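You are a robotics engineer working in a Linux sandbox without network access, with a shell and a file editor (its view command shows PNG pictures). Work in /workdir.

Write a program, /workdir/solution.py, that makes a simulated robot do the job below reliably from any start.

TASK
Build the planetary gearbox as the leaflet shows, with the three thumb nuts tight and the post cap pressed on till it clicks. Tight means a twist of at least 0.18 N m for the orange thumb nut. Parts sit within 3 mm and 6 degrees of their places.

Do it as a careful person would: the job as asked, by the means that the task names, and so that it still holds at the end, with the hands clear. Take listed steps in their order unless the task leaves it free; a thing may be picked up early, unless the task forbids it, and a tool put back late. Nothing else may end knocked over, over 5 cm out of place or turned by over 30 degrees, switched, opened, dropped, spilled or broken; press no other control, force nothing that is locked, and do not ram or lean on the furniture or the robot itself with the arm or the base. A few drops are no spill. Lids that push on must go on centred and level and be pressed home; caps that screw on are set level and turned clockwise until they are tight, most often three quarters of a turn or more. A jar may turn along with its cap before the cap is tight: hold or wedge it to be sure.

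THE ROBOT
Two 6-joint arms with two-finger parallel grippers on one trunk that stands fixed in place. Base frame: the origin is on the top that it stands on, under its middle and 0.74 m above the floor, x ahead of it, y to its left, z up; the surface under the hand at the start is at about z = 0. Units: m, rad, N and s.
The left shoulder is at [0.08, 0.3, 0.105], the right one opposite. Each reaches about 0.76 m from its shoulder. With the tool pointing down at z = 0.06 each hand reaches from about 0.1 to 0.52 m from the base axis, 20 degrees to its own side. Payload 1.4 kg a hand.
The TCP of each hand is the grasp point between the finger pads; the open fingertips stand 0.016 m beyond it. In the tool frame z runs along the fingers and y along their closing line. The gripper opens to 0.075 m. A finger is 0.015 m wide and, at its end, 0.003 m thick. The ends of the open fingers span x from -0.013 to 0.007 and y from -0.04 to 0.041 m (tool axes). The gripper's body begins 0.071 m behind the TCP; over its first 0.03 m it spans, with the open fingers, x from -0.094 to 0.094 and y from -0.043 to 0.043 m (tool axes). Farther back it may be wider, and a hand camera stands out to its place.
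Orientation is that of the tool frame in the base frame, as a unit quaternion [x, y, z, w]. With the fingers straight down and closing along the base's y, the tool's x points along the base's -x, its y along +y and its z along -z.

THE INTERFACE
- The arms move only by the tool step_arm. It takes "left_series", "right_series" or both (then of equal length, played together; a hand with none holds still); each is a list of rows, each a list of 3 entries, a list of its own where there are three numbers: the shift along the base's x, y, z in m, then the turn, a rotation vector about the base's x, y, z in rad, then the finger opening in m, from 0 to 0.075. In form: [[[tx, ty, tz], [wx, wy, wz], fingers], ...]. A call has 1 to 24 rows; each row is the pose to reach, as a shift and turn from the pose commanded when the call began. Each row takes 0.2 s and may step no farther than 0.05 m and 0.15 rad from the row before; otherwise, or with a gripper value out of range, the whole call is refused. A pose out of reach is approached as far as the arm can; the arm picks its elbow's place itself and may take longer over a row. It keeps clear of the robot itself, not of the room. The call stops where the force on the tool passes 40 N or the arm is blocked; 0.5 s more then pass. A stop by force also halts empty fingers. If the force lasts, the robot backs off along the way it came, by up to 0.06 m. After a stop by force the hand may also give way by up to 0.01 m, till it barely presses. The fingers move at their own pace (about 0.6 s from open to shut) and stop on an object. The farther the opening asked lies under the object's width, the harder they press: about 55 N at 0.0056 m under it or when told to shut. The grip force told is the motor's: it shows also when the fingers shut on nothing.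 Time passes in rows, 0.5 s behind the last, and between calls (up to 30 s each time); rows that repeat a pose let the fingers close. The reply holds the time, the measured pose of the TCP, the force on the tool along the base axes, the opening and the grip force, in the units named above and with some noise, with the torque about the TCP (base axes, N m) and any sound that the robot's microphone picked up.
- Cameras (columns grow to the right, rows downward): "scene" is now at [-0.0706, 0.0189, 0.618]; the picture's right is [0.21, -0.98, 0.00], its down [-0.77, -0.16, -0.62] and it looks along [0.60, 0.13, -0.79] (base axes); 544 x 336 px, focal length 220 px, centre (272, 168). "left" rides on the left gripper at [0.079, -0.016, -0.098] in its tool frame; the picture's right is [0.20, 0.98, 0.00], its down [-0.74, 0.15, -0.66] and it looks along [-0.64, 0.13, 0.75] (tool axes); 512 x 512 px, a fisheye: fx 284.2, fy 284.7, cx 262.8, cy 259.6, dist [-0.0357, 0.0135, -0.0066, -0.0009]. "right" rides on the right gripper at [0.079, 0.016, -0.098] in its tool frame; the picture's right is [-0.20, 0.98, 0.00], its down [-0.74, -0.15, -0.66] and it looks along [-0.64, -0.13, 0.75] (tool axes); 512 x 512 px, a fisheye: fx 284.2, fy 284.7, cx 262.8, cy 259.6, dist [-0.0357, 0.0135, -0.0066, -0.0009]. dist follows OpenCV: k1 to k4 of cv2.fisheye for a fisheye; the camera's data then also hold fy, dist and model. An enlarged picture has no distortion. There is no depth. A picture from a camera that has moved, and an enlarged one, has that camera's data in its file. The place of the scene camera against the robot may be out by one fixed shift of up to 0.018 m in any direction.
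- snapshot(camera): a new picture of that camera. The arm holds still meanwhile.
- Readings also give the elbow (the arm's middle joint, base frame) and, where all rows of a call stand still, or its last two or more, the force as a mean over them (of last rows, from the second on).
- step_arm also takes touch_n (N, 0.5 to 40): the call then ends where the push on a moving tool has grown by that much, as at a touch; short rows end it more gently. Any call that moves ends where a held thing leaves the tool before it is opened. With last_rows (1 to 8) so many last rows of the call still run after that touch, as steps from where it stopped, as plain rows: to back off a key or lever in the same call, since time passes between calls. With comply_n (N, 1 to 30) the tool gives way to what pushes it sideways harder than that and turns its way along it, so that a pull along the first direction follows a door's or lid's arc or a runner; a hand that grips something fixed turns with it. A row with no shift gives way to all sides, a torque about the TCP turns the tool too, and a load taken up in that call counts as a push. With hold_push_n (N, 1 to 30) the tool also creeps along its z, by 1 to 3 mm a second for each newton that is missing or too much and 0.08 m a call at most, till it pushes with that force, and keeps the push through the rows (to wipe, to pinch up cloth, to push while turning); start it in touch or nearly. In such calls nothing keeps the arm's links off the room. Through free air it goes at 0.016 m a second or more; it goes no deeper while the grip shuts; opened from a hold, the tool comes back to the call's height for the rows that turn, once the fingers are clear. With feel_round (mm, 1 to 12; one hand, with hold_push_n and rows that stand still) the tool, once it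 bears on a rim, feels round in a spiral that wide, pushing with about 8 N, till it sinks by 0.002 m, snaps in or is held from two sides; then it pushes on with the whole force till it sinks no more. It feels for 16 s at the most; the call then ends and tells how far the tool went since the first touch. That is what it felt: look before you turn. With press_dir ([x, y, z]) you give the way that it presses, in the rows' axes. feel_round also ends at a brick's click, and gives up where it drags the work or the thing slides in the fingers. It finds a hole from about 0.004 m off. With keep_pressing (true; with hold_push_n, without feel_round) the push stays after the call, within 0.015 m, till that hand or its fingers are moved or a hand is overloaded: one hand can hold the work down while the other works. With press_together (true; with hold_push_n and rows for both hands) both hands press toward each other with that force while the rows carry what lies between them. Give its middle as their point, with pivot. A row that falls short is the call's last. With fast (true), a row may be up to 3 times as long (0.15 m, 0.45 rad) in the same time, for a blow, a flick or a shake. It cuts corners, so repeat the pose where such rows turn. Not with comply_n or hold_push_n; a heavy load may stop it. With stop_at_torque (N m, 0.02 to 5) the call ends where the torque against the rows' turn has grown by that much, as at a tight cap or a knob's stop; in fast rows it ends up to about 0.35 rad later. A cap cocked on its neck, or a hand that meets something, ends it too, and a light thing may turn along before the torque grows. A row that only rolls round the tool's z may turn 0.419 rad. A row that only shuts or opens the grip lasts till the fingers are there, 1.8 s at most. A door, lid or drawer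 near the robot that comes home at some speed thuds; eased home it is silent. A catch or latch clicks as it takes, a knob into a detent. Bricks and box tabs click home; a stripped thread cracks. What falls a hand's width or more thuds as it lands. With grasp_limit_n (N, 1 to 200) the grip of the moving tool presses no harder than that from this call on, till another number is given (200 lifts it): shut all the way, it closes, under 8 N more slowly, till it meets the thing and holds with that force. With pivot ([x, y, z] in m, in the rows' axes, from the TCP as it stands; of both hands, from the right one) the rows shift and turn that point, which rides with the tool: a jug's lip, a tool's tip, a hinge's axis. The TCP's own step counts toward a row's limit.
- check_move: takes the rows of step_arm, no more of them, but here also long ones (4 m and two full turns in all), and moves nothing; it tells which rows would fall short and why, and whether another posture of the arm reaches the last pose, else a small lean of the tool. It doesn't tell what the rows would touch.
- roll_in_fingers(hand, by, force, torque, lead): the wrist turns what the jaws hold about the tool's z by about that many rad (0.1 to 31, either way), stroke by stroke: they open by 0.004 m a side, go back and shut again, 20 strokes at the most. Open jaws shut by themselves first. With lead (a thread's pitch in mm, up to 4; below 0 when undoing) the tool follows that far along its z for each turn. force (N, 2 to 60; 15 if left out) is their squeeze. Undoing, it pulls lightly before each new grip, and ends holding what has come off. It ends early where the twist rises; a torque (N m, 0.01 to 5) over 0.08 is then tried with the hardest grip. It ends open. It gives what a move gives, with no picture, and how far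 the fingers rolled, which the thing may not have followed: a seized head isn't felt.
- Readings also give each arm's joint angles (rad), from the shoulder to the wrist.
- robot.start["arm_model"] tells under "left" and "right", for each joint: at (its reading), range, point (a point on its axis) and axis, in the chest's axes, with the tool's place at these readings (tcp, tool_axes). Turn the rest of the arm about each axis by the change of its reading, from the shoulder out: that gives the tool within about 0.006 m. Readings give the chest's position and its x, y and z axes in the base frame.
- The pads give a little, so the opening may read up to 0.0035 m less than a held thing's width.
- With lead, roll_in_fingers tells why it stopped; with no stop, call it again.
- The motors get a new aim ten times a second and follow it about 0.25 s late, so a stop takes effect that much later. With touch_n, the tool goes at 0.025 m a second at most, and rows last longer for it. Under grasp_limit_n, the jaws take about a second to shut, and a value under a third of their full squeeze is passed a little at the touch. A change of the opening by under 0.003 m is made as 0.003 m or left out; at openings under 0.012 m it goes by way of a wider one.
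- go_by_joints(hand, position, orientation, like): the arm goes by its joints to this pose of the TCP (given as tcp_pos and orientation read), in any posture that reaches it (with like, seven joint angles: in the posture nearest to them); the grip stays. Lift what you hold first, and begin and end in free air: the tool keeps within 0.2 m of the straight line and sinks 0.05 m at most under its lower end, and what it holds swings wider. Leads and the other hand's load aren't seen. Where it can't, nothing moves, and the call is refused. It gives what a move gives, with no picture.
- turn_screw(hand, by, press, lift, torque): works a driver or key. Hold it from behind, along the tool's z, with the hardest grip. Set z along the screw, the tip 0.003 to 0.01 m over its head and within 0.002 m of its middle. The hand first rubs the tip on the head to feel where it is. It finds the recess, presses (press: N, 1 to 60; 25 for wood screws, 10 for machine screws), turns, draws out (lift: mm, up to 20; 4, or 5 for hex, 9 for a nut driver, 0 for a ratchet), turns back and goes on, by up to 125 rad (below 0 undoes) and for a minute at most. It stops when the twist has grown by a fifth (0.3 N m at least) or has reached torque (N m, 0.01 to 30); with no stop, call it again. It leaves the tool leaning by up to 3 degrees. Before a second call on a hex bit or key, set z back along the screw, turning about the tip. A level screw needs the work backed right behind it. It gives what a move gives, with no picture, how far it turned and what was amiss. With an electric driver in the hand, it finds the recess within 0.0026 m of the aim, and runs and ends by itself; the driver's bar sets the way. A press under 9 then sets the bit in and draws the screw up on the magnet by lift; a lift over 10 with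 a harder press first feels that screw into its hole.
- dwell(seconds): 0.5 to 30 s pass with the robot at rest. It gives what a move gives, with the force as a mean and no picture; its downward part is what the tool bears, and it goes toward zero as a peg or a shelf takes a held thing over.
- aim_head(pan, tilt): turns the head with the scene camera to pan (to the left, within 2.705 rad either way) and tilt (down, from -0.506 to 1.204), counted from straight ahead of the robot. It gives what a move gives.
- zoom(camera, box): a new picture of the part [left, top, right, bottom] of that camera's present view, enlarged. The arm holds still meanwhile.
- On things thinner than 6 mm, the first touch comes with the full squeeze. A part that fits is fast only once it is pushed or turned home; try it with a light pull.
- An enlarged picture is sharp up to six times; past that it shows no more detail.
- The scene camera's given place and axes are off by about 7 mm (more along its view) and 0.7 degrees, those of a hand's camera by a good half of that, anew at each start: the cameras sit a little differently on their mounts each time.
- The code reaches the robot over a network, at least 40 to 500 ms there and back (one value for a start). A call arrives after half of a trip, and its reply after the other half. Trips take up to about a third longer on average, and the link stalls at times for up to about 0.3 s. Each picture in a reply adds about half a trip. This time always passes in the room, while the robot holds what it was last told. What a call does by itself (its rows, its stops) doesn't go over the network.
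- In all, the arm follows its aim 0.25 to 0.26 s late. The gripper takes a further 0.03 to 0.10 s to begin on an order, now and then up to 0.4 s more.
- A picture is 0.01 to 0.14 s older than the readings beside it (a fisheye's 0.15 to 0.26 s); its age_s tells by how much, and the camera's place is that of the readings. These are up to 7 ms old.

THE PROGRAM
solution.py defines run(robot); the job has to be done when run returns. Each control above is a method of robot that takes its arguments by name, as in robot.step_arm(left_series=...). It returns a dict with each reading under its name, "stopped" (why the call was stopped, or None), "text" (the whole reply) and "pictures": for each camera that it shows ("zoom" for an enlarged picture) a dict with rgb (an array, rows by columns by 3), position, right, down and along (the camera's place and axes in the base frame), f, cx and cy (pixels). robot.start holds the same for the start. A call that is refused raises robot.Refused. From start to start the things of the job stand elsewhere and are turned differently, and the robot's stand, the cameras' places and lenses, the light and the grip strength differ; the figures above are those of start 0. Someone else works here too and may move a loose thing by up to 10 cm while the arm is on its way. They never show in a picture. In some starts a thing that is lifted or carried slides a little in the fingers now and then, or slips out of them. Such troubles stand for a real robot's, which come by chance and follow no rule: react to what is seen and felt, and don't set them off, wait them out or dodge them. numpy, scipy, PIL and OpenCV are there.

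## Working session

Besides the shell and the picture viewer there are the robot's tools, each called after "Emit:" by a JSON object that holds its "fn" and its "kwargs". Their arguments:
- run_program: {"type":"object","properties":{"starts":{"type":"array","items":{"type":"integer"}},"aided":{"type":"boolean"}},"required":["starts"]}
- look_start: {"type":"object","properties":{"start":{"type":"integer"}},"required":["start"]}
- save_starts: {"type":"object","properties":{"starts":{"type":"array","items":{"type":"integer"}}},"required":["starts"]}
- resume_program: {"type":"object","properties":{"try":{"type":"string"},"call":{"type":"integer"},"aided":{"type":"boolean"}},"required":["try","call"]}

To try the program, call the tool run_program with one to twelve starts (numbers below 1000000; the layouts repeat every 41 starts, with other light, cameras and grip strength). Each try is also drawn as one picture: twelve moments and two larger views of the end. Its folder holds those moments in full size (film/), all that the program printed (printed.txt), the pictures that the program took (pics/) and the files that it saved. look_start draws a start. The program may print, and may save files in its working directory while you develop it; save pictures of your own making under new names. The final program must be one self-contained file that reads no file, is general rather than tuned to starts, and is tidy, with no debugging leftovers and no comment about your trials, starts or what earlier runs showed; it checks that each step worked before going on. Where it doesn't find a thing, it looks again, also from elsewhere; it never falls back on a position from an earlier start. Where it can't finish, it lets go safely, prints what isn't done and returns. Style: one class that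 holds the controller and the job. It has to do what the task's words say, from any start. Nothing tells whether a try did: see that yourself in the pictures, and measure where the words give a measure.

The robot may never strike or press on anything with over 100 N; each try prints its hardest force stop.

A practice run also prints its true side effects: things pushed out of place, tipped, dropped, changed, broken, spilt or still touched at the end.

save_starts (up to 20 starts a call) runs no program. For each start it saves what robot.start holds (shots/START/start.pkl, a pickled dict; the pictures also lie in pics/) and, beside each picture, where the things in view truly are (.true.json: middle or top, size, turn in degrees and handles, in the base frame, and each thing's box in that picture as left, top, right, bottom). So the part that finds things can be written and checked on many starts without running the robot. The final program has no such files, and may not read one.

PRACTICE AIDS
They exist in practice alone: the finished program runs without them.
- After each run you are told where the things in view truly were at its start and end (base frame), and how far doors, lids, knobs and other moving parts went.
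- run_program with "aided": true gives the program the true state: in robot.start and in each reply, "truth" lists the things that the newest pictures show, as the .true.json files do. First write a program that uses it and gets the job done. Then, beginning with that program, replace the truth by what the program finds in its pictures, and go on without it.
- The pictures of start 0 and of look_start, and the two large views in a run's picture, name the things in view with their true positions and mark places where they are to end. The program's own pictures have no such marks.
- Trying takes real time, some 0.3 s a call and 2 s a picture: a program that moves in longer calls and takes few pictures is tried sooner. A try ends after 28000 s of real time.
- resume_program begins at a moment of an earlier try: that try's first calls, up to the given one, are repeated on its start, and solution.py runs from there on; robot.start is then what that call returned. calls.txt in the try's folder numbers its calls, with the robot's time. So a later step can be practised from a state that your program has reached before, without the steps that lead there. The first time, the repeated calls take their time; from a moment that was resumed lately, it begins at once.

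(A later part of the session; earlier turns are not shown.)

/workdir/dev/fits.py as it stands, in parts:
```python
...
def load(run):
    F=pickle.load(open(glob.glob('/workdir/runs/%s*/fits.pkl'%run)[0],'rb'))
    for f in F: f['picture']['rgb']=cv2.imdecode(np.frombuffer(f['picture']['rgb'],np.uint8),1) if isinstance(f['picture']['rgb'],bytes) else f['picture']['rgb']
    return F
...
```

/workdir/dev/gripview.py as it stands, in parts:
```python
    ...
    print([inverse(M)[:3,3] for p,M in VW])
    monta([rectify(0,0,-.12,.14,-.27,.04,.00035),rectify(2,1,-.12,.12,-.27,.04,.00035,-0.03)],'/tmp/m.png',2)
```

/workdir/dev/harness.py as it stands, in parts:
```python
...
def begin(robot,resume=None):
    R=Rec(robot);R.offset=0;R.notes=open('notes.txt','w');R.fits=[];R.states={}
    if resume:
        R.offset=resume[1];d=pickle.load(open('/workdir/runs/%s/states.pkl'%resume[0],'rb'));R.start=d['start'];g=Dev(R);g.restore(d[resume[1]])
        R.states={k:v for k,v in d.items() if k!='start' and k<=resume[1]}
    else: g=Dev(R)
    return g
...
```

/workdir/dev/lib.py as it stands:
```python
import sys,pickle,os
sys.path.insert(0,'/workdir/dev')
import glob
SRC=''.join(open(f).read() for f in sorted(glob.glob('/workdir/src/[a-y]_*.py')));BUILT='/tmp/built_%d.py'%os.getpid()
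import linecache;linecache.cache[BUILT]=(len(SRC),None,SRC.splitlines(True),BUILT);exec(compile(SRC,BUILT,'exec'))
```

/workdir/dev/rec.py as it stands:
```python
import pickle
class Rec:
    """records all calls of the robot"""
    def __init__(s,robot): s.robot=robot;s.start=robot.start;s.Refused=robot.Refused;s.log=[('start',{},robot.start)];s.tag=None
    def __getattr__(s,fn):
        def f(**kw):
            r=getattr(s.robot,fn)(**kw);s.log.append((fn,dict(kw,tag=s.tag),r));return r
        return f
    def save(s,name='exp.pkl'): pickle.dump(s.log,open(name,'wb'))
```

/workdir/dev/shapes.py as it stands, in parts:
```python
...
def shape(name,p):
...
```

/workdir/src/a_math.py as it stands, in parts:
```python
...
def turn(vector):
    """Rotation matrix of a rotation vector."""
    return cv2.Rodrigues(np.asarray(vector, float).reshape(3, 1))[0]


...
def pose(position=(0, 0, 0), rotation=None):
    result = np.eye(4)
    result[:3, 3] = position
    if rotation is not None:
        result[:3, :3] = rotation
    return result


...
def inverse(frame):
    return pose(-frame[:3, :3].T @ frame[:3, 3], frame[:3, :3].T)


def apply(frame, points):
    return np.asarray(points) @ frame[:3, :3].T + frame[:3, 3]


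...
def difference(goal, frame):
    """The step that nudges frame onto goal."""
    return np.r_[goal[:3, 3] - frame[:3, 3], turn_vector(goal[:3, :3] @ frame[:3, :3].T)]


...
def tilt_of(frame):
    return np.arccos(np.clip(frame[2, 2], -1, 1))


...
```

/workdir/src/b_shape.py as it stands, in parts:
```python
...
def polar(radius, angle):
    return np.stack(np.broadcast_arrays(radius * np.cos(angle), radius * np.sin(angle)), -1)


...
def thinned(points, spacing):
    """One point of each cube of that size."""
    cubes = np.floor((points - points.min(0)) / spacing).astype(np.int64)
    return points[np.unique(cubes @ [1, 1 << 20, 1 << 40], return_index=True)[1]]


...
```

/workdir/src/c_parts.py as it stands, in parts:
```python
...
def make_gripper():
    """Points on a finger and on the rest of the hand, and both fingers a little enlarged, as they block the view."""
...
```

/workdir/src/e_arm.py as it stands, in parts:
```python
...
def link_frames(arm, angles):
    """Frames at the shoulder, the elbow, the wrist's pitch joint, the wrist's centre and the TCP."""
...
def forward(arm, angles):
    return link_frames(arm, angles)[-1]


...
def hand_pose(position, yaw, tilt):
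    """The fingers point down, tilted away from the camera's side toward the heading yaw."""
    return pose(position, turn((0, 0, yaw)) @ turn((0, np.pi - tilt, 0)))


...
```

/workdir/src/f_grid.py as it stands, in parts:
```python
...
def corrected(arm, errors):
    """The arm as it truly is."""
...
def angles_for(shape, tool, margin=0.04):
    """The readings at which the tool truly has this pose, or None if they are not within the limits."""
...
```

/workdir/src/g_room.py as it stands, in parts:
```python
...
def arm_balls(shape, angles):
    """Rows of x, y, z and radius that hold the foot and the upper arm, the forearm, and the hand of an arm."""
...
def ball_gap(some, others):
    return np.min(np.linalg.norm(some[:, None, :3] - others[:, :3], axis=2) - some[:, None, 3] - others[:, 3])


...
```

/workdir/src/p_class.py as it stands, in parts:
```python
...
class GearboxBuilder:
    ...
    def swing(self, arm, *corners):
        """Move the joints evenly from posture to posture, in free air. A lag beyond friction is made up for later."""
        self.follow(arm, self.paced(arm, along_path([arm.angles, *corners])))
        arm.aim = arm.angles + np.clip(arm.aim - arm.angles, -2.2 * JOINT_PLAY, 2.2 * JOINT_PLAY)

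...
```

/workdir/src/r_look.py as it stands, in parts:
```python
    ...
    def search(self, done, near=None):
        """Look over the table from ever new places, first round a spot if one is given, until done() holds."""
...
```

```bash
cd /workdir; cat > dev/guard.py <<'E'
exec(open('/workdir/dev/lib.py').read())
import re
np.set_printoptions(precision=1,suppress=True,linewidth=220)
out,nom=pickle.load(open('/workdir/runs/027_start0/guard.pkl','rb'))
S={k:corrected(v,np.zeros(25)) for k,v in nom.items()}
from collections import Counter
why=Counter();B=[];OK=[]
for side,mode,path,text in out:
    m=re.search(r'\(row (\d+): ([^;]*); short by ([\d.]+) m and ([\d.]+) rad',text)
    if not m: OK.append((side,mode,path[-1]));continue
    row=int(m[1]);why[(mode,m[2])]+=1
    if row<=5 or 'body' not in m[2]: continue
    a,b=path[row-2],path[row-1];d=np.linalg.norm(forward(nom[side],a)[:3,3]-forward(nom[side],b)[:3,3])
    s=np.clip(1-float(m[3])/d,-1,1);B.append((side,mode,a+(b-a)*s))
if __name__=='__main__':
  print(why,len(B),len(OK))
  for name,L in (('boundary',B),('ok',OK)):
    for mode in (0,1):
        G=[]
        for side,m,q in L:
            if m!=mode: continue
            up,fo,ha=arm_balls(S[side],q);mv=np.r_[up[-3:],fo,ha]
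            pg=np.hypot(mv[:,0],mv[:,1])-mv[:,3]-0.025
            T=forward(nom[side],q);W=link_frames(nom[side],q)[3][:3,3]
            G.append([pg.min()*1e3,pg.argmin(),ball_gap(ha,up)*1e3,*T[:3,3]*1e3,np.hypot(*T[:2,3])*1e3,np.hypot(*W[:2])*1e3,W[2]*1e3,np.degrees(np.pi-tilt_of(T))])
        G=np.array(G);print(name,mode,len(G))
        if len(G): print(np.percentile(G[:,[0,2]],[0,10,50,90,100],axis=0).T)
        if name=='boundary' and len(G): print(G[np.argsort(G[:,0])][::4])
E
python dev/guard.py
```

```text
Counter({(np.int64(1), "the arm would meet the robot's body"): 197, (np.int64(0), "the arm would meet the robot's body"): 180, (np.int64(1), 'joint 6 at its end (1 is at the shoulder)'): 1}) 377 122
boundary 0 180
[[-40.8 -34.1  -8.7  15.   23.7]
 [ 53.   80.  131.5 185.2 207.1]]
[[-40.8  15.  145.1  71.1   4.1 140.   71.2  77.2 311.8  17.2]
 [-39.9  14.  118.4  69.8 -14.5 140.   71.2  76.8 312.   17.2]
 [-37.6  17.   71.3  49.1  27.  140.   56.   49.8 306.3   0. ]
 [-35.9  16.  113.5  55.4  20.1 140.   59.   61.6 302.2  34.4]
 [-34.4  15.   98.8  61.8  39.3 140.   73.2  80.  311.9  17.2]
 [-32.9  22.  158.3 121.2  15.2 140.  122.1  89.4 308.9  25.8]
 [-31.5  21.  128.  113.1 -62.7 140.  129.3  97.9 309.   25.8]
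 [-29.    8.  164.9  66.8  -7.5  40.   67.2  37.9 208.8  25.8]
 [-27.8  22.  174.9 100.4 -33.7  40.  105.9 149.8 206.3   0. ]
 [-26.6  15.  110.3  74.2  -0.6 140.   74.2  56.3 306.3   0. ]
 [-24.6  22.  108.6 103.   73.1  40.  126.3 144.5 211.    8.6]
 [-23.4  15.  106.6  79.6  11.7  80.   80.5  84.9 251.9  17.2]
 [-22.8  22.  149.3 117.7  39.4  40.  124.1 142.  211.    8.6]
 [-20.2  14.  134.3  87.4   2.3  80.   87.4  77.2 251.1   8.6]
 [-19.9  20.  142.9  57.7 -12.3  40.   59.  102.1 206.4   0. ]
 [-19.2  21.  154.9 104.9  -0.3  20.  104.9 146.1 186.4   0. ]
 [-18.6  11.  162.2  75.2  -3.2 200.   75.2  46.4 368.9  25.8]
 [-16.   17.  114.3  79.3 -13.5  80.   80.4  60.9 242.1  34.4]
 [-14.   22.  138.5 127.6  50.7  40.  137.3 130.7 211.8  17.2]
 [-12.7  15.  115.4  78.7 -10.9  80.   79.4 112.3 242.1  34.4]
 [-11.3  22.   99.9 107.4  85.6  40.  137.3 130.7 211.8  17.2]
 [-10.3  17.  121.3  70.2  -1.9  80.   70.2  66.1 251.8  17.2]
 [ -9.1  17.   74.2  70.5  42.7  80.   82.5  83.2 246.3   0. ]
 [ -8.2  21.  191.2  65.6 -34.8  20.   74.2 113.2 186.3   0. ]
 [ -6.7  22.   88.  126.8  98.8  20.  160.8 153.7 191.8  17.2]
 [ -4.7  15.  101.   65.3  35.4  20.   74.2 129.8 182.1  34.4]
 [ -2.3  20.  141.2  65.7  38.6  40.   76.2  70.5 211.8  17.2]
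 [ -0.   22.  178.9 170.2 -25.1  20.  172.  140.8 188.9  25.8]
 [  1.4  14.  185.4 128.8  11.3  20.  129.3  86.1 186.4   0. ]
 [  2.2  20.  135.9  66.5  45.3  20.   80.5  96.1 191.    8.6]
 [  4.1  10.   96.1 106.1 -19.4  40.  107.9  91.3 202.2  34.4]
 [  6.6  14.  194.8 118.2  52.6  20.  129.3 112.6 191.1   8.6]
 [  7.6  16.  121.   88.2   6.8  40.   88.5  84.1 212.   17.2]
 [  8.7  15.  197.3 110.7 -46.6  20.  120.1 125.7 191.9  17.2]
 [  9.1  15.  121.6 115.3  37.   20.  121.1 127.2 191.8  17.2]
 [  9.3  17.   68.7  97.3  21.6  40.   99.7 106.  202.1  34.4]
 [  9.8  17.   83.3 103.7  15.9  40.  104.9  97.7 202.1  34.4]
 [ 10.5  17.  134.2  93.2 -41.1  40.  101.9  97.6 208.9  25.8]
 [ 11.3  14.  136.3 137.5 -33.5  40.  141.6 108.6 206.4   0. ]
 [ 12.8  17.   98.6 101.3  22.9  40.  103.9  91.5 208.9  25.8]
 [ 14.5  17.  146.   84.7  37.5  20.   92.7  87.7 191.9  17.2]
 [ 15.9  17.  162.1  92.1 -50.1  20.  104.9 105.2 191.9  17.2]
 [ 16.1  16.   98.8 104.7  -6.4  20.  104.9 105.3 192.   17.2]
 [ 18.4  17.  130.3 101.8 -25.   20.  104.9 112.  188.9  25.8]
 [ 20.8  17.  102.2  90.8  23.   40.   93.7 118.8 206.3   0. ]]
boundary 1 197
[[ 71.5 106.2 169.2 219.9 233.4]
 [-35.3 -14.4  13.6  21.4  43.2]]
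[[  71.5   10.    43.2  137.6  158.9   20.   210.2  169.9  186.3    0. ]
 [  85.5   10.    33.9  138.1  175.7   40.   223.5  179.9  206.3    0. ]
 [  92.6   15.    39.8  146.  -158.2   20.1  215.2  199.8  191.2    8.6]
 [  97.9   15.     5.5  135.1  151.7   20.1  203.1  190.   186.4    0. ]
 [ 103.4   22.    12.7  161.8  215.2   40.1  269.3  262.1  211.9   17.2]
 [ 106.5    3.    18.4  159.4 -378.3   80.1  410.5  407.7  249.    25.8]
 [ 110.1   21.    12.6  172.1  231.2   40.1  288.2  255.6  208.9   25.8]
 [ 115.5   22.    19.7  131.8  193.4   40.1  234.   268.8  206.4    0. ]
 [ 121.    10.   -26.6   91.9  205.3   40.   225.   219.2  211.     8.6]
 [ 125.9   22.    13.7  162.8  216.4   20.1  270.8  246.   188.9   25.8]
 [ 131.3    2.    12.3  190.4  343.3   40.   392.6  397.9  202.    34.4]
 [ 134.2    2.    33.3  187.4 -393.3   20.   435.7  436.   182.2   34.4]
 [ 137.    14.    28.3  156.2  189.1   20.   245.3  252.2  191.9   17.2]
 [ 141.    21.    14.3  173.  -256.3   80.   309.2  279.7  249.    25.8]
 [ 143.1   10.     5.7  158.7  217.8   40.   269.5  240.8  202.1   34.4]
 [ 146.1   14.     4.3  172.5 -195.3   20.1  260.6  250.1  191.2    8.6]
 [ 148.    22.    10.2  156.1  238.5   79.9  285.1  262.1  248.8   25.8]
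 [ 152.3   14.    -0.7  178.2 -170.8   80.1  246.8  248.4  252.    17.2]
 [ 154.9   15.    20.2  151.5  212.7   80.1  261.1  268.2  251.9   17.2]
 [ 158.7   15.    19.7  160.4  204.2   20.1  259.6  266.8  191.9   17.2]
 [ 160.7    3.    20.1  168.4 -358.8   80.   396.3  397.1  252.    17.2]
 [ 163.2   14.    20.7  182.2  228.2   20.1  292.   248.3  186.4    0. ]
 [ 165.5    2.   -22.   211.2 -407.4   40.   458.9  427.4  208.9   25.8]
 [ 167.1   21.    14.6  193.6 -285.3   20.   344.8  312.2  189.    25.8]
 [ 168.2   15.    12.9  157.9  209.2   20.1  262.1  294.1  188.9   25.8]
 [ 170.4   15.    20.3  149.5 -191.8   20.   243.2  300.7  182.2   34.4]
 [ 175.2    3.    16.5  185.9  311.6   80.   362.8  405.6  242.1   34.4]
 [ 177.2    2.     9.9  135.4 -382.9   20.   406.2  419.2  186.3    0. ]
 [ 180.9   21.    -3.6  165.9 -279.1   40.1  324.6  341.   211.2    8.6]
 [ 184.    22.   -14.2  161.   271.8   80.   315.9  280.9  242.1   34.3]
 [ 185.7    2.    15.7  155.1 -390.8   20.1  420.5  411.   189.    25.8]
 [ 189.     2.   -20.8  150.  -317.8   20.1  351.4  393.9  186.5    0. ]
 [ 190.7   21.    19.   190.7  286.7   40.1  344.3  362.9  211.1    8.6]
 [ 192.5   15.    20.2  179.1  264.7   40.   319.6  290.   206.3    0. ]
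 [ 196.3    3.    13.8  196.   326.7   40.1  380.9  390.   211.1    8.6]
 [ 198.3   15.    18.   184.8  265.7   80.1  323.6  279.7  246.4    0. ]
 [ 201.    21.   -20.7  183.6 -325.8   39.9  373.9  343.4  208.9   25.8]
 [ 203.    22.     6.9  176.4  325.4   20.1  370.1  363.   192.    17.2]
 [ 204.7   15.    14.1  187.   280.9   20.1  337.4  300.4  186.4    0. ]
 [ 207.1   15.    15.2  185.   253.1   20.1  313.5  320.5  191.9   17.2]
 [ 209.3   15.    14.4  185.5  254.5   40.1  314.9  322.   211.9   17.2]
 [ 212.6   15.     4.6  203.3  236.1   40.1  311.6  314.   211.9   17.2]
 [ 215.2   15.     8.2  209.6  227.7   40.1  309.5  306.7  211.1    8.6]
 [ 218.2   17.     2.8  229.5  204.3   40.1  307.3  307.2  211.9   17.2]
 [ 219.8    4.     2.7  210.7 -294.    20.1  361.8  364.4  189.1   25.8]
 [ 222.7   14.     6.2  202.7 -248.4   40.1  320.6  316.5  211.2    8.6]
 [ 225.4    3.     6.6  183.7 -326.5   40.1  374.6  377.1  206.4    0. ]
 [ 227.3    3.    13.9  179.7 -340.9   20.1  385.3  362.   186.4    0. ]
 [ 230.1    4.    10.7  203.7  276.3   20.1  343.3  354.4  191.1    8.6]
 [ 233.4    5.    13.2  193.3  304.6   40.1  360.8  344.9  211.     8.6]]
ok 0 66
[[-60.2 -41.5 -26.2  31.4  49.7]
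 [ 58.3  84.1 124.9 161.  183.4]]
ok 1 56
[[ 61.2 120.8 176.9 224.9 234.5]
 [-19.   11.3  27.6  44.3  49.9]]
```

```bash
cd /workdir; cat > /tmp/g2.py <<'E'
__name__='x'
exec(open('/workdir/dev/guard.py').read())
im=np.full((2*520,3*420,3),255,np.uint8)
zs=[0.02,0.04,0.08,0.14,0.2]
for L,col in ((OK,(0,160,0)),(B,(0,0,255))):
  for side,m,q in L:
    T=forward(nom[side],q);sg=1 if side=='left' else -1
    k=np.argmin(np.abs(np.array(zs)-T[2,3]));ox,oy=(k%3)*420+60,(k//3)*520+90
    P=lambda p:(int(ox+p[0]*1e3),int(oy+sg*p[1]*1e3*0.9))
    cv2.circle(im,P(T[:3,3]),3,col,-1);cv2.line(im,P(T[:3,3]),P(apply(T,(-0.02,0,0))),col,1)
for k in range(5):
    ox,oy=(k%3)*420+60,(k//3)*520+90
    cv2.circle(im,(ox,oy),25,(0,0,0));cv2.circle(im,(ox,oy),60,(0,0,0));cv2.rectangle(im,(ox+20,oy+int(195*.9)),(ox+100,oy+int(405*.9)),(0,0,0));cv2.putText(im,str(zs[k]),(ox+200,oy-60),0,0.7,(0,0,0))
cv2.imwrite('/tmp/m.png',im)
E
python /tmp/g2.py
```

```text
(no output)
```

View /tmp/m.png

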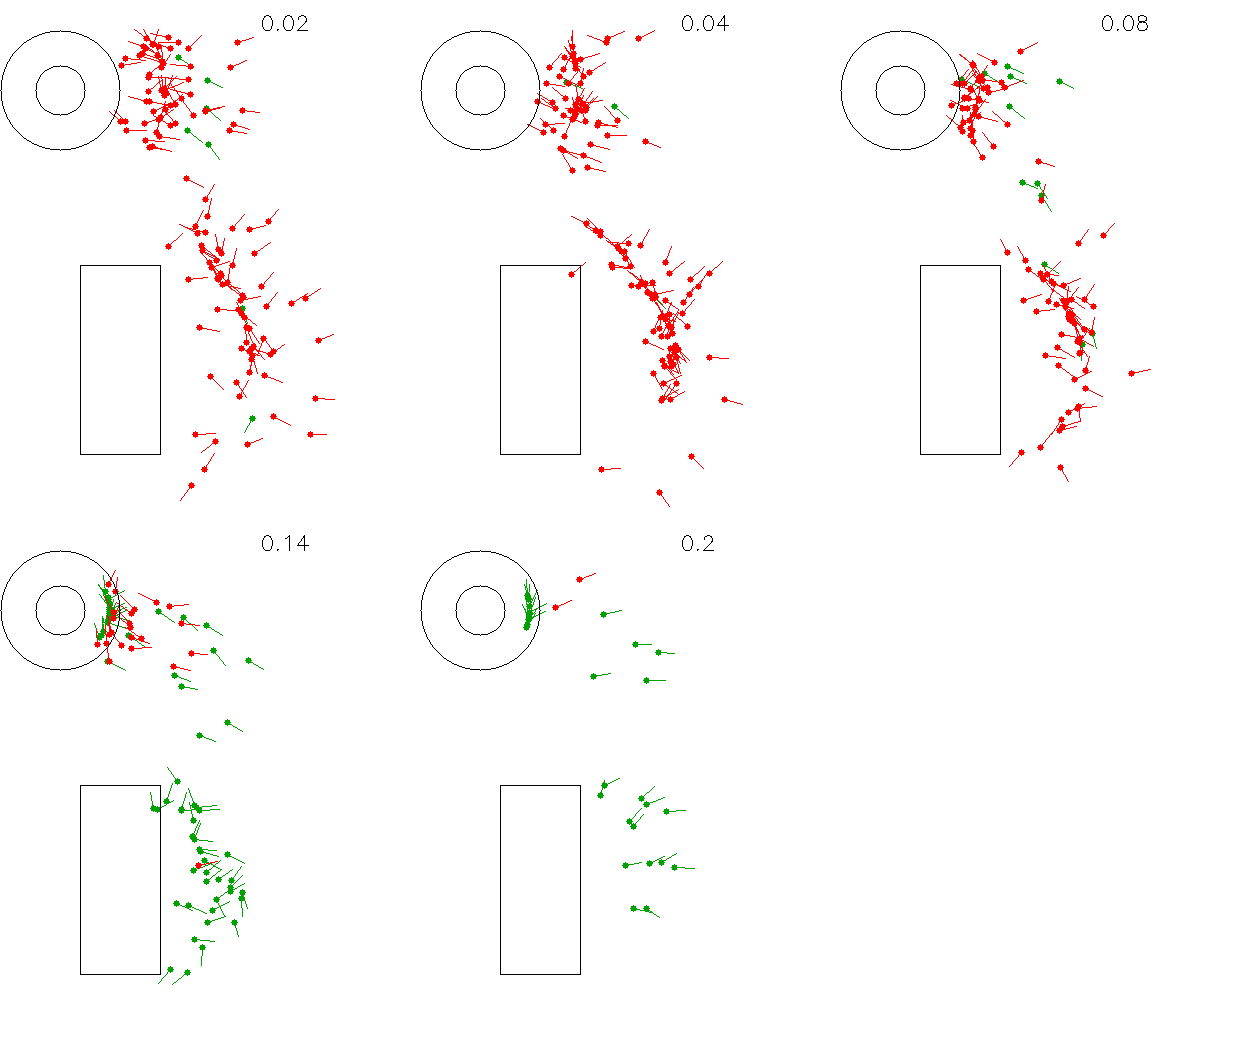

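```bash
cd /workdir; ls shots shots/1 shots/1/pics; python - <<'E'
import json,glob,numpy as np
for s in range(16):
    seen={}
    for f in glob.glob('shots/%d/pics/*.true.json'%s):
        d=json.load(open(f))
        for t in (d if isinstance(d,list) else d.get('things',d)):
            c=t.get('centre') or t.get('middle')
            seen[(t['name'],round(c[0],2),round(c[1],2))]=c
    out=[]
    for (n,_,_),c in seen.items():
        if not any(k in n for k in ('gear','bearing','carrier','cover','crank','nut','cap')):continue
        dl,dr,dp=np.hypot(c[0]-.06,c[1]-.3),np.hypot(c[0]-.06,c[1]+.3),np.hypot(c[0],c[1])
        if min(dl,dr)<0.175 or dp<0.15: out.append('%s(%.0f,%.0f) %s%.0f'%(n.split()[-1] if 'gear' not in n else n.split()[0],c[0]*1e3,c[1]*1e3,'LRP'[np.argmin([dl,dr,dp])],1e3*min(dl,dr,dp)))
    print(s,len(seen),out)
E
```

```text
shots:
0
1
10
11
12
13
14
15
2
3
4
5
6
7
8
9

shots/1:
pics
start.pkl

shots/1/pics:
000_left.json
000_left.png
000_left.true.json
000_right.json
000_right.png
000_right.true.json
000_scene.json
000_scene.png
000_scene.true.json
0 16 ['bearing(220,308) L160', 'planet(74,157) L144', 'nut(114,-171) R140']
1 16 ['bearing(208,347) L155', 'carrier(201,201) L172', 'planet(97,98) P138', 'sun(110,193) L118', 'nut(113,-25) P116', 'nut(135,-232) R101']
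2 16 ['planet(175,254) L124', 'planet(87,175) L128', 'crank(109,-20) P111', 'nut(63,-104) P122']
3 16 ['planet(152,345) L102', 'cap(-4,421) L137']
4 16 ['planet(181,208) L152', 'nut(205,327) L147']
5 16 ['carrier(169,268) L114', 'nut(78,158) L143']
6 16 ['bearing(155,215) L127', 'carrier(148,5) P148', 'crank(160,-194) R146']
7 16 ['bearing(156,167) L164', 'planet(130,28) P133', 'planet(173,255) L122', 'nut(169,-213) R139']
8 16 ['planet(126,419) L136', 'planet(202,198) L175', 'nut(112,-57) P126']
9 16 ['planet(215,267) L158', 'planet(165,166) L170', 'nut(127,-193) R126']
10 16 ['carrier(228,309) L168', 'nut(209,222) L168']
11 16 ['nut(126,150) L164']
12 16 ['planet(143,169) L155', 'sun(127,20) P129']
13 16 ['carrier(157,204) L136', 'planet(184,358) L137', 'nut(96,-16) P97']
14 16 ['planet(175,413) L161', 'sun(188,349) L137', 'nut(146,224) L115']
15 16 ['bearing(145,185) L143', 'planet(161,279) L103']
```

```bash
cd /workdir; cat > /tmp/g3.py <<'E'
__name__='x'
exec(open('/workdir/dev/guard.py').read())
rows=[]
for tag,L in ((1,B),(0,OK)):
  for side,m,q in L:
    if m!=1: continue
    T=forward(nom[side],q);f=np.r_[nom[side].foot[:2],0]
    up,fo,ha=arm_balls(S[side],q)
    d=np.linalg.norm(ha[:,None,:3]-up[:,:3],axis=2)-ha[:,None,3]-up[:,3]
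    i,j=np.unravel_index(d.argmin(),d.shape)
    cam=apply(T,(0.09,0,-0.113))-f
    rows.append([tag,d.min()*1e3,i,j,np.hypot(*(T[:3,3]-f)[:2])*1e3,T[2,3]*1e3,np.degrees(np.pi-tilt_of(T)),np.hypot(*cam[:2])*1e3,cam[2]*1e3,*np.degrees(q)])
R=np.array(rows);R=R[np.argsort(R[:,1])]
print(R[R[:,1]<8]);print(R[(R[:,1]>22)&(R[:,0]==1)])
E
python /tmp/g3.py; python -c "
import pickle
s=pickle.load(open('/workdir/shots/1/start.pkl','rb'));print(s['arm_model']['left']);print(s['text'][-1500:])"
```

```text
[[  1.  -35.3  12.  ...  88.6   0.    8.1]
 [  1.  -30.   11.  ...  64.7  -3.  -20. ]
 [  1.  -29.3  11.  ...  66.5  -3.4 -23.4]
 ...
 [  1.    6.9  11.  ...  68.4 -12.6 -46. ]
 [  1.    7.3  11.  ...  65.4  -5.2 -37.4]
 [  1.    7.9  12.  ...  65.5   0.   19.2]]
[[   1.    22.1    6.     3.   119.1   80.1    0.   122.5  193.1    7.1  -29.9  123.    87.    -0.   -53. ]
 [   1.    22.6    7.     3.   119.1   80.1    0.   120.9  193.1  -75.9  -29.7  122.9   86.9    0.    52.1]
 [   1.    22.7    6.     3.   121.1   80.     0.   127.   193.   -11.7  -29.8  122.9   86.9   -0.   -54.9]
 [   1.    26.9    6.     3.   145.5   40.1    8.6  172.4  138.3   63.2  -27.1  129.7   75.6   -8.4  -77.7]
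 [   1.    28.     6.     3.   133.3   20.1    0.   128.9  133.1   57.5  -22.4  133.    69.4   -0.   -52.1]
 [   1.    28.3    7.     3.   146.5   20.    17.2  198.1  101.4  -46.3  -24.2  132.7   74.2   17.    98.9]
 [   1.    28.7    7.     3.   141.5   40.1    0.   150.8  153.1  -68.6  -23.8  129.    74.8    0.    61.9]
 [   1.    28.8    7.     3.   146.5   20.     8.6  174.7  118.3   48.7  -25.3  133.4   70.2    8.4   78.7]
 [   1.    29.5    7.     3.   150.8   40.1   25.8  180.4  102.7  -53.8  -25.9  129.6   77.4   25.8   92.3]
 [   1.    30.     7.     3.   153.7   40.1   34.4  175.2   82.5  -46.8  -24.5  130.5   77.8   34.2   96.6]
 [   1.    31.3    6.     3.   150.8   20.1    0.   185.3  133.1  -40.5  -23.6  133.6   69.9   -0.   -80.7]
 [   1.    32.4   12.     1.   156.7   20.1   34.4  117.5   62.5  -31.7  -37.3  141.4   60.4   31.1   61.7]
 [   1.    33.3    6.     3.   157.8   20.    34.4  144.9   62.5  -57.2  -30.3  138.1   64.8  -33.7  -77. ]
 [   1.    33.9    7.     3.   146.5   40.     0.   154.   153.   -73.2  -22.4  128.2   74.2    0.    61.9]
 [   1.    34.8    7.     3.   157.8   40.    34.4  183.8   82.5  -51.9  -22.2  129.1   78.3   34.    99.3]
 [   1.    37.7    6.     3.   154.8   40.1   17.2  147.3  121.4   64.8  -28.1  130.1   70.8  -15.6  -64.8]
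 [   1.    39.8    4.     3.   166.    20.1    8.6  221.3  118.4   65.2  -20.7  130.8   71.5   -8.4 -100.7]
 [   1.    41.2    7.     3.   156.8   20.1   17.2  144.1  101.4  -60.6  -26.3  133.9   64.5   15.3   62.4]
 [   1.    43.2    7.     3.   160.8   20.     0.   185.4  133.   -76.5  -19.5  131.3   68.2    0.    75.5]]
{'at': [0.00436, 0.43337, 0.0, 1.27339, 1.42681, 1.56329, 0.01152], 'range': [[-2.58309, 3.01942], [-1.53589, 2.05949], [0.0, 0.0], [0.03491, 3.05433], [-1.53589, 1.53589], [0.03491, 3.10669], [-2.05949, 2.05949]], 'point': [[0.06, 0.3, -0.0409], [0.08, 0.2999, 0.0], [0.08, 0.2999, 0.0], [0.1908, 0.2994, 0.2396], [0.4417, 0.2983, 0.2659], [0.4818, 0.2982, 0.1922], [0.4426, 0.2981, 0.1566]], 'axis': [[0.0, 0.0, -1.0], [0.0044, 1.0, 0.0], [0.0, 0.0, 0.0], [0.0044, 1.0, 0.0], [0.0044, 1.0, 0.0], [1.0, -0.0044, 0.0081], [-0.0081, 0.0075, 0.9999]], 'slides': [False, False, False, False, False, False, False], 'tcp': [0.3996, 0.2968, 0.0253], 'tool_axes': [[-0.9999, -0.0072, -0.008], [-0.0071, 0.9999, -0.0075], [0.0081, -0.0075, -0.9999]]}
t: 0.0
left_tcp_pos: [0.3995, 0.2967, 0.1304]
left_orientation: [-0.003, 1.0, -0.003, 0.004]
left_wrist_force: [-0.3, 0.3, 0.1]
left_moment: [0.02, 0.0, -0.04]
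left_width: 0.075
left_finger_force: 0.0
left_joint angles: [0.003, 0.433, 0.0, 1.274, 1.428, 1.564, 0.012]
left_elbow: [0.191, 0.2991, 0.3451]
right_tcp_pos: [0.3998, -0.297, 0.1307]
right_orientation: [0.001, 1.0, 0.004, 0.004]
right_wrist_force: [0.0, -0.5, -0.9]
right_moment: [0.0, 0.01, 0.03]
right_width: 0.075
right_finger_force: 0.1
right_joint angles: [0.005, 0.435, 0.0, 1.271, 1.429, 1.564, 0.005]
right_elbow: [0.1909, -0.2989, 0.345]
chest position: [-0.0, -0.0001, 0.105]
chest axes: [[1.0, 0.0, 0.0], [0.0, 1.0, 0.0], [0.0, 0.0, 1.0]]
head pan, tilt: [0.155, 0.949]
```

```bash
cd /workdir; cat > /tmp/g4.py <<'E'
__name__='x'
exec(open('/workdir/dev/guard.py').read())
np.set_printoptions(threshold=100000)
G=make_gripper()
fing=thinned(G.finger,6*MM)
def parts(op=0.04):
    f=fing+(0,op/2,0);f=np.r_[f,f*[1,-1,1]]
    b=G.body
    return dict(tips=f[f[:,2]>-0.02],mid=f[(f[:,2]<=-0.02)&(f[:,2]>-0.05)],root=f[f[:,2]<=-0.05],body=b[(b[:,0]<0.01)&(b[:,2]>-0.095)],brk=b[(b[:,2]<-0.11)&(b[:,0]<0.07)],cam=b[b[:,0]>0.072])
P=parts()
def sd_box(p,c,h): 
    d=np.abs(p-c)-h;return np.linalg.norm(np.maximum(d,0),axis=1)+np.minimum(d.max(1),0)
def sd_cyl(p,c,r,top):
    d=np.c_[np.hypot(*(p[:,:2]-c).T)-r,p[:,2]-top];return np.linalg.norm(np.maximum(d,0),axis=1)+np.minimum(d.max(1),0)
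rows=[]
for side,m,q in B:
    if m!=1: continue
    T=forward(nom[side],q);f=nom[side].foot;sh=link_frames(nom[side],q)[0]
    r=[]
    for k in ('tips','mid','root','body','cam'):
        p=apply(T,P[k]);ps=apply(inverse(sh),p)
        r+= [sd_box(p,np.r_[f[:2],0.0],np.array([.036,.1,.02])).min(),sd_cyl(p,f[:2],0.037,0.07).min(),sd_cyl(ps[:,[0,2,1]]*[1,1,1]*np.c_[np.ones((len(p),2)),np.sign(ps[:,1])],np.zeros(2),0.033,0.04).min()]
    rows.append(np.r_[np.array(r)*1e3,T[2,3]*1e3,np.degrees(np.pi-tilt_of(T)),np.degrees(q[[0,5]])])
R=np.array(rows)
print('tips(plate,col,sh) mid root body cam | z tilt q1 q6')
R=R[np.argsort(R[:,-1])]
np.set_printoptions(precision=0)
print(R[::3])
E
python /tmp/g4.py
```

```text
tips(plate,col,sh) mid root body cam | z tilt q1 q6
[[  72.   58.   27.   94.   62.   25.  118.   75.   32.  125.   83.   38.  150.  130.   88.   80.   26.    6. -114.]
 [  54.   65.   59.   59.   56.   28.   79.   58.   22.   87.   64.   24.  124.  147.  109.   40.    9.  -30. -107.]
 [  54.   66.   57.   49.   53.   34.   57.   50.   26.   60.   53.   27.   66.  106.   81.   20.   26.  -39. -104.]
 [  72.   64.   58.   73.   57.   29.   88.   58.   26.   98.   64.   27.  156.  139.  100.   40.    9.   19. -102.]
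 [  32.   93.   92.   35.   81.   62.   60.   78.   54.   69.   81.   56.  151.  152.  118.   20.    9.   65. -101.]
 [  32.   69.   64.   46.   57.   36.   74.   56.   30.   83.   61.   31.  134.  147.  106.   40.    0.  -38.  -98.]
 [  45.   67.   54.   50.   57.   35.   73.   57.   31.   79.   62.   33.  100.  114.   77.   40.   17.  -43.  -95.]
 [  76.   70.   57.   75.   55.   39.   84.   55.   34.   88.   57.   35.   75.   92.   60.   40.   26.  -15.  -91.]
 [  33.   67.   66.   41.   48.   43.   56.   44.   31.   64.   45.   28.   92.   75.   50.   20.   26.   29.  -84.]
 [  29.   80.   76.   47.   68.   49.   76.   68.   44.   86.   71.   45.  139.  112.   71.   40.    9.   63.  -78.]
 [  78.   73.   63.   73.   48.   31.   78.   45.   20.   79.   45.   17.   39.   44.   19.   40.   34.  -29.  -72.]
 [  68.   67.   76.   66.   51.   43.   73.   49.   33.   79.   50.   30.   87.   83.   51.   20.    9.    6.  -70.]
 [  76.   70.   69.   76.   54.   39.   88.   56.   32.   92.   56.   31.   81.   74.   36.   40.   17.  -10.  -67.]
 [  75.   63.   41.   87.   60.   22.  107.   69.   23.  115.   72.   24.  100.   75.   20.   80.   26.  -50.  -66.]
 [  50.   67.   74.   46.   45.   40.   54.   39.   26.   58.   39.   17.   40.   43.   21.   20.   26.  -52.  -65.]
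 [  57.   61.   69.   57.   46.   36.   69.   45.   27.   75.   47.   24.   97.   84.   50.   20.    0.   -1.  -63.]
 [  76.   71.   61.   71.   45.   26.   76.   41.   13.   78.   41.    7.   39.   26.    2.   40.   34.  -27.  -62.]
 [  45.   66.   62.   51.   55.   35.   74.   57.   31.   84.   60.   31.  134.   93.   47.   40.    0.   52.  -59.]
 [  72.   53.   30.   85.   51.   10.  106.   64.   12.  115.   67.   12.  100.   64.    9.   80.   26.  -47.  -58.]
 [  70.   58.   38.   92.   61.   29.  119.   76.   32.  128.   83.   34.  156.  119.   57.   80.    0.  -12.  -55.]
 [  76.   57.   36.   96.   59.   27.  121.   75.   31.  129.   83.   33.  156.  117.   54.   80.    0.    7.  -53.]
 [  77.   50.   21.   84.   47.    1.  101.   55.   -2.  109.   60.   -2.   79.   32.  -10.   80.   34.  -41.  -47.]
 [  53.   57.   70.   51.   39.   34.   60.   35.   20.   65.   35.   10.   60.   26.    5.   20.   17.   10.  -46.]
 [  56.   51.   53.   62.   44.   27.   82.   49.   23.   90.   51.   23.  116.   70.   11.   40.    0.   22.  -41.]
 [  91.  134.  129.   79.  108.   94.   78.   98.   79.   77.   88.   66.   19.   33.   15.   20.   34.  -60.  -38.]
 [  43.   77.   86.   43.   64.   55.   58.   62.   47.   66.   61.   40.   81.   38.   -1.   20.    9.   44.  -37.]
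 [  65.   42.   25.   89.   49.   20.  118.   73.   26.  127.   80.   28.  156.  106.   38.   80.    0.    5.  -30.]
 [  49.   40.   20.   78.   43.    5.  106.   62.    9.  118.   70.   10.  121.   71.   15.   80.   17.  -49.  -29.]
 [  80.   79.   88.   79.   71.   59.   88.   70.   50.   90.   69.   44.   79.   29.  -27.   20.    9.   -2.  -20.]
 [  68.   85.   82.   72.   80.   59.   90.   81.   55.   96.   81.   53.   99.   49.  -18.   40.    9.  -30.  -15.]
 [  74.   84.   65.   89.   84.   51.  113.   90.   51.  121.   95.   51.  120.   70.    4.   80.   17.  -39.  -13.]
 [  71.   89.   96.   73.   89.   75.   88.   89.   71.   92.   89.   68.   96.   46.  -20.   20.    0.  -25.  -11.]
 [ 133.  142.  135.  131.  132.  113.  134.  129.  105.  135.  128.  100.   81.   37.   -0.   40.   17.   13.   -5.]
 [  84.  151.  150.   83.  141.  126.   86.  134.  116.   88.  130.  107.   60.   31.    3.   20.   17.  -65.   -3.]
 [  53.  123.  124.   57.  123.  109.   74.  123.  106.   82.  122.  104.   96.   51.    7.   20.    0.  -64.    2.]
 [  82.  142.  135.   83.  132.  113.   94.  129.  105.   98.  128.  100.   80.   37.    0.   40.   17.  -51.    5.]
 [  53.  115.  109.   63.  115.   96.   87.  117.   95.   95.  118.   94.  116.   68.   11.   40.    0.  -54.    9.]
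 [  97.  145.  126.  103.  136.  106.  118.  136.  101.  124.  135.   98.  100.   53.    4.   80.   26.  -63.   13.]
 [ 137.  121.  103.  140.  119.   88.  153.  122.   87.  156.  123.   87.  120.   70.    7.   80.   17.    6.   16.]
 [ 125.  145.  144.  116.  131.  116.  117.  126.  107.  120.  122.   98.   66.   30.    2.   20.   17.  -19.   18.]
 [ 141.  145.  141.  120.  121.  106.  117.  109.   90.  115.   99.   76.   28.    5.    7.   20.   34.    1.   21.]
 [  30.   35.   57.   33.   30.   24.   57.   31.   15.   66.   33.   11.   96.   46.  -17.   20.    0.  -23.   26.]
 [ 142.  151.  146.  126.  125.  110.  122.  114.   96.  119.  104.   82.   22.   22.   15.   20.   34.   32.   27.]
 [  85.   85.   67.   96.   84.   50.  118.   91.   50.  125.   94.   52.  120.   71.    4.   80.   17.  -27.   32.]
 [  97.  119.  110.   93.   98.   79.   98.   94.   70.  102.   92.   62.   65.   27.   -3.   40.   26.  -21.   34.]
 [  67.   69.   64.   66.   49.   28.   78.   48.   17.   82.   49.   10.   60.   11.  -19.   40.   26.   -3.   35.]
 [  70.   73.   71.   71.   57.   39.   84.   57.   32.   90.   60.   29.   80.   41.    2.   40.   17.  -14.   43.]
 [  45.   57.   37.   81.   59.   28.  111.   76.   31.  123.   84.   35.  163.  116.   53.   80.    0.  -76.   52.]
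 [  69.   67.   57.   66.   41.   21.   72.   37.    7.   75.   38.    1.   39.   16.   -1.   40.   34.   45.   58.]
 [  59.   59.   42.   84.   60.   28.  112.   74.   31.  122.   82.   34.  139.  108.   49.   80.    9.   39.   60.]
 [  28.   81.   75.   45.   69.   49.   73.   70.   45.   83.   74.   46.  136.  104.   59.   40.    0.  -73.   62.]
 [  81.   58.   36.   89.   56.   17.  110.   66.   19.  117.   72.   21.  100.   72.   19.   80.   26.   36.   65.]
 [  69.   56.   32.   88.   59.   21.  113.   73.   24.  123.   82.   29.  170.  128.   72.   80.    0.  -42.   67.]
 [  65.   59.   34.   84.   61.   24.  112.   75.   26.  123.   83.   31.  174.  131.   76.   80.    0.  -53.   69.]
 [  33.   71.   70.   50.   55.   40.   74.   56.   34.   83.   59.   33.  114.   80.   42.   40.   17.  -46.   70.]
 [  30.   95.   95.   33.   82.   66.   54.   79.   59.   64.   81.   58.  133.  121.   84.   20.    0.  -77.   75.]
 [  32.   67.   66.   41.   48.   43.   56.   45.   31.   65.   46.   29.   93.   77.   51.   20.   26.  -29.   84.]
 [  64.   66.   59.   67.   56.   37.   84.   57.   32.   92.   62.   33.  111.  116.   77.   40.    9.   13.   86.]
 [  83.   62.   39.   92.   62.   31.  113.   75.   31.  123.   84.   36.  188.  153.  102.   80.    0.  -35.   90.]
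 [  26.   84.   70.   41.   70.   53.   70.   69.   49.   79.   72.   50.  121.  107.   76.   40.   26.  -54.   92.]
 [  67.   65.   60.   62.   50.   38.   67.   47.   29.   72.   49.   30.   63.   92.   66.   20.   26.   14.   94.]
 [  57.   66.   64.   58.   55.   35.   74.   52.   29.   82.   55.   30.  124.  115.   85.   20.   17.  -17.   99.]
 [  63.   65.   53.   71.   58.   31.   91.   59.   28.  100.   64.   30.  139.  123.   88.   40.   17.  -17.  101.]
 [  54.   65.   54.   64.   59.   30.   88.   60.   28.   97.   65.   30.  149.  127.   91.   40.   17.  -28.  103.]
 [  91.   71.   48.   96.   70.   30.  112.   75.   26.  123.   84.   32.  211.  176.  128.   80.    0.  -41.  106.]
 [  72.   63.   46.   74.   57.   26.   85.   58.   24.   92.   64.   26.  103.  124.   93.   40.   26.   17.  113.]]
```

```bash
cd /workdir; cat > solution.py <<'E'
exec(open('/workdir/dev/harness.py').read())
import re
HIGH=np.array([0.0,-0.7,1.0,1.3,0,0])
def run(robot):
    g=begin(robot)
    for arm in g.arms.values():
        g.swing(arm,np.r_[arm.angles[0],PARKED[1:]],PARKED if arm.side=='left' else HIGH)
    robot.aim_head(pan=-1.0,tilt=0.6);robot.snapshot(camera='scene')
    rng=np.random.default_rng(0);out=[]
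    arm=g.arms['left']
    def probe(tag,Ts,opening):
        qs=[angles_for(arm.shape,T,0.02) for T in Ts]
        j=next((i for i,q in enumerate(qs) if q is not None),None)
        if j is None: return
        qs=qs[j:]
        k=next((i for i,q in enumerate(qs) if q is None or abs(q[5]-qs[max(i-1,0)][5])>1),len(qs))
        if k<2: return
        path=[arm.aim+(qs[0]-arm.aim)*s for s in (0.25,0.5,0.75)]+qs[:k]
        b=forward(arm.nominal,arm.aim)
        rows=[[d[:3].tolist(),d[3:].tolist(),opening] for d in [difference(forward(arm.nominal,q),b) for q in path]]
        try: r=robot.check_move(left_series=rows)
        except robot.Refused as e: return print('refused',e)
        out.append((tag,opening,path,r['text']))
    for a in (0.4,-0.75):
      for roll in np.radians([-110,-90,-60,-30,0,30,60,90,110]):
        for lean in (-0.15,0,0.15,0.3,0.45,0.6):
          for kind in ('tilt','lean'):
            R=hand_pose((0,0,0),a+roll,-lean)[:3,:3] if kind=='tilt' else turn(np.r_[polar(lean,a+np.pi/2),0])@hand_pose((0,0,0),a+roll,0)[:3,:3]
            if kind=='lean' and (lean<=0 or roll==0): continue
            probe((kind,a,roll,lean),[pose(np.r_[arm.shape.foot[:2]+polar(r,a),0.022],R) for r in np.linspace(0.2,0.06,21)],0.036)
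    for n in range(1200):
        mode=rng.choice([0,1,1,2]);z=rng.choice([0.02,0.03,0.05,0.08,0.11])
        if mode==0: a=rng.uniform(-0.9,1.5);c=np.zeros(2)
        elif mode==1: a=rng.uniform(-1.7,1.3);c=arm.shape.foot[:2]
        else: a=rng.uniform(0.3,1.7);c=g.arms['right'].shape.foot[:2]
        for _ in range(200):
            R=hand_pose((0,0,0),rng.uniform(-np.pi,np.pi),rng.uniform(-0.5,0.7))[:3,:3]@turn((rng.normal(0,0.2)*(rng.random()<0.4),0,0))
            Ts=[pose(np.r_[c+polar(r,a),z],R) for r in np.linspace(0.22,0.06,21)]
            if all(angles_for(arm.shape,T,0.02) is not None for T in Ts[:14:3]):
                probe(('random',mode),Ts,float(rng.choice([0.02,0.04,0.075])));break
    pickle.dump((out,{k:a.nominal for k,a in g.arms.items()},g.arms['right'].aim),open('guard.pkl','wb'))
E
```

```text
(no output)
```

Emit:
{"fn": "run_program", "kwargs": {"starts": [0]}}

```text
start 0: the program ran to its end; ended at 310 s after 1376 calls; force stops 0; side effects: none; picture: runs/028_start0/film.png
truly, at the start (base frame, m): gearbox base middle [0.408, 0.011, 0.045], turned -179.0 degrees; sealed bearing middle [0.22, 0.308, 0.005], turned -121.0 degrees; planet carrier middle [0.286, 0.167, 0.016], turned -156.0 degrees; ring gear middle [0.396, 0.404, 0.024], turned 6.0 degrees; planet gear middle [0.433, 0.251, 0.014], turned 36.0 degrees; planet gear middle [0.074, 0.157, 0.014], turned 63.0 degrees; planet gear middle [0.247, 0.473, 0.014], turned -177.0 degrees; sun gear middle [0.15, -0.02, 0.025], turned -165.0 degrees; three-armed cover middle [0.331, -0.175, 0.004], turned -172.0 degrees; hand crank middle [0.343, 0.282, 0.018], turned 84.0 degrees; orange thumb nut middle [0.207, 0.027, 0.008], turned -112.0 degrees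; orange thumb nut middle [0.114, -0.171, 0.008], turned 164.0 degrees; orange thumb nut middle [0.185, 0.083, 0.008], turned 62.0 degrees; post cap middle [0.374, 0.212, 0.008], turned 122.0 degrees; driver module middle [0.395, -0.283, 0.019], turned -90.0 degrees; yellow fuse middle [0.395, -0.348, 0.017], turned -90.0 degrees
truly, at the end (base frame, m): gearbox base middle [0.408, 0.011, 0.045], turned -179.0 degrees; sealed bearing middle [0.22, 0.308, 0.005], turned -121.0 degrees; planet carrier middle [0.286, 0.167, 0.016], turned -156.0 degrees; ring gear middle [0.396, 0.404, 0.024], turned 6.0 degrees; planet gear middle [0.433, 0.251, 0.014], turned 36.0 degrees; planet gear middle [0.247, 0.473, 0.014], turned -177.0 degrees; three-armed cover middle [0.331, -0.175, 0.004], turned -172.0 degrees; hand crank middle [0.343, 0.282, 0.018], turned 84.0 degrees; post cap middle [0.374, 0.212, 0.008], turned 122.0 degrees; leaflet middle [0.604, 0.122, 0.133], turned -90.0 degrees
```

```bash
cd /workdir; cat > dev/guard2.py <<'E'
exec(open('/workdir/dev/lib.py').read())
import re
np.set_printoptions(precision=1,suppress=True,linewidth=220,threshold=100000)
out,nom,QR=pickle.load(open('/workdir/runs/028_start0/guard.pkl','rb'))
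S={k:corrected(v,np.zeros(25)) for k,v in nom.items()};N=nom['left']
D=[]
for tag,op,path,text in out:
    m=re.search(r'short: row ([\d, ]+) \(row (\d+): ([^;]*); short by ([\d.]+) m and ([\d.]+) rad',text)
    if not m: D.append((tag,op,'ok',path[-1]));continue
    row=int(m[2])
    if row<=4 or 'body' not in m[3]: D.append((tag,op,'early',path[3]));continue
    a,b=path[row-2],path[row-1];d=np.linalg.norm(forward(N,a)[:3,3]-forward(N,b)[:3,3])
    s=np.clip(1-float(m[4])/d,-1,1);D.append((tag,op,'hit',a+(b-a)*s))
if __name__=='__main__':
  from collections import Counter
  print(Counter((d[0][0],d[2]) for d in D))
  for a in (0.4,-0.75):
    for kind in ('tilt','lean'):
        print(a,kind,'leans -.15 0 .15 .3 .45 .6')
        for roll in np.radians([-110,-90,-60,-30,0,30,60,90,110]):
            s='%5.0f '%np.degrees(roll)
            for lean in (-0.15,0,0.15,0.3,0.45,0.6):
                d=[d for d in D if d[0]==(kind,a,roll,lean)]
                s+='%5.0f%s'%(1e3*np.hypot(*(forward(N,d[0][3])[:2,3]-N.foot[:2])),{'ok':'j','hit':' ','early':'E'}[d[0][2]]) if d else '      '
            print(s)
E
python dev/guard2.py; ls runs/028_start0/pics runs/028_start0/film
```

```text
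Counter({('random', 'hit'): 821, ('random', 'early'): 297, ('tilt', 'hit'): 108, ('random', 'ok'): 82, ('lean', 'hit'): 64})
0.4 tilt leans -.15 0 .15 .3 .45 .6
 -110   140   140   137   132   126   120 
  -90   130   128   126   123   119   114 
  -60   125   118   109   100   104   103 
  -30   166   155   145   133   116   101 
    0   182   162   146   128   110    94 
   30   114    98    94    91    88    85 
   60   127   120   109   103   104   105 
   90   132   131   131   131   133   133 
  110   140   140   150   162   162   161 
0.4 lean leans -.15 0 .15 .3 .45 .6
 -110               131   119   106    97 
  -90               120   110    99    88 
  -60               110   101    90    80 
  -30               140   122   105    89 
    0                                     
   30                91    85    83    82 
   60               108    99    89    85 
   90               121   111   101    89 
  110               130   120   106    96 
-0.75 tilt leans -.15 0 .15 .3 .45 .6
 -110   141   155   174   181   181   181 
  -90   143   146   150   150   153   154 
  -60   131   132   132   132   132   131 
  -30   166   155   145   132   116   113 
    0   182   163   145   129   109    94 
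   30   116   102    86    79    73    71 
   60   126   118   108    96    81    75 
   90   131   131   130   127   122   115 
  110   139   140   138   134   131   128 
-0.75 lean leans -.15 0 .15 .3 .45 .6
 -110               139   126   114   103 
  -90               138   131   124   118 
  -60               126   119   118   118 
  -30               139   122   114   113 
    0                                     
   30                75    73    71    67 
   60               107    98    89    81 
   90               121   110   100    99 
  110               130   119   116   117 
runs/028_start0/film:
00_0s.png
01_20s.png
02_40s.png
03_55s.png
04_75s.png
05_95s.png
06_118s.png
07_145s.png
08_178s.png
09_208s.png
10_256s.png
11_310s.png

runs/028_start0/pics:
000_left.json
000_left.png
000_right.json
000_right.png
000_scene.json
000_scene.png
005_scene.json
005_scene.png
```

View /workdir/runs/028_start0/film.png

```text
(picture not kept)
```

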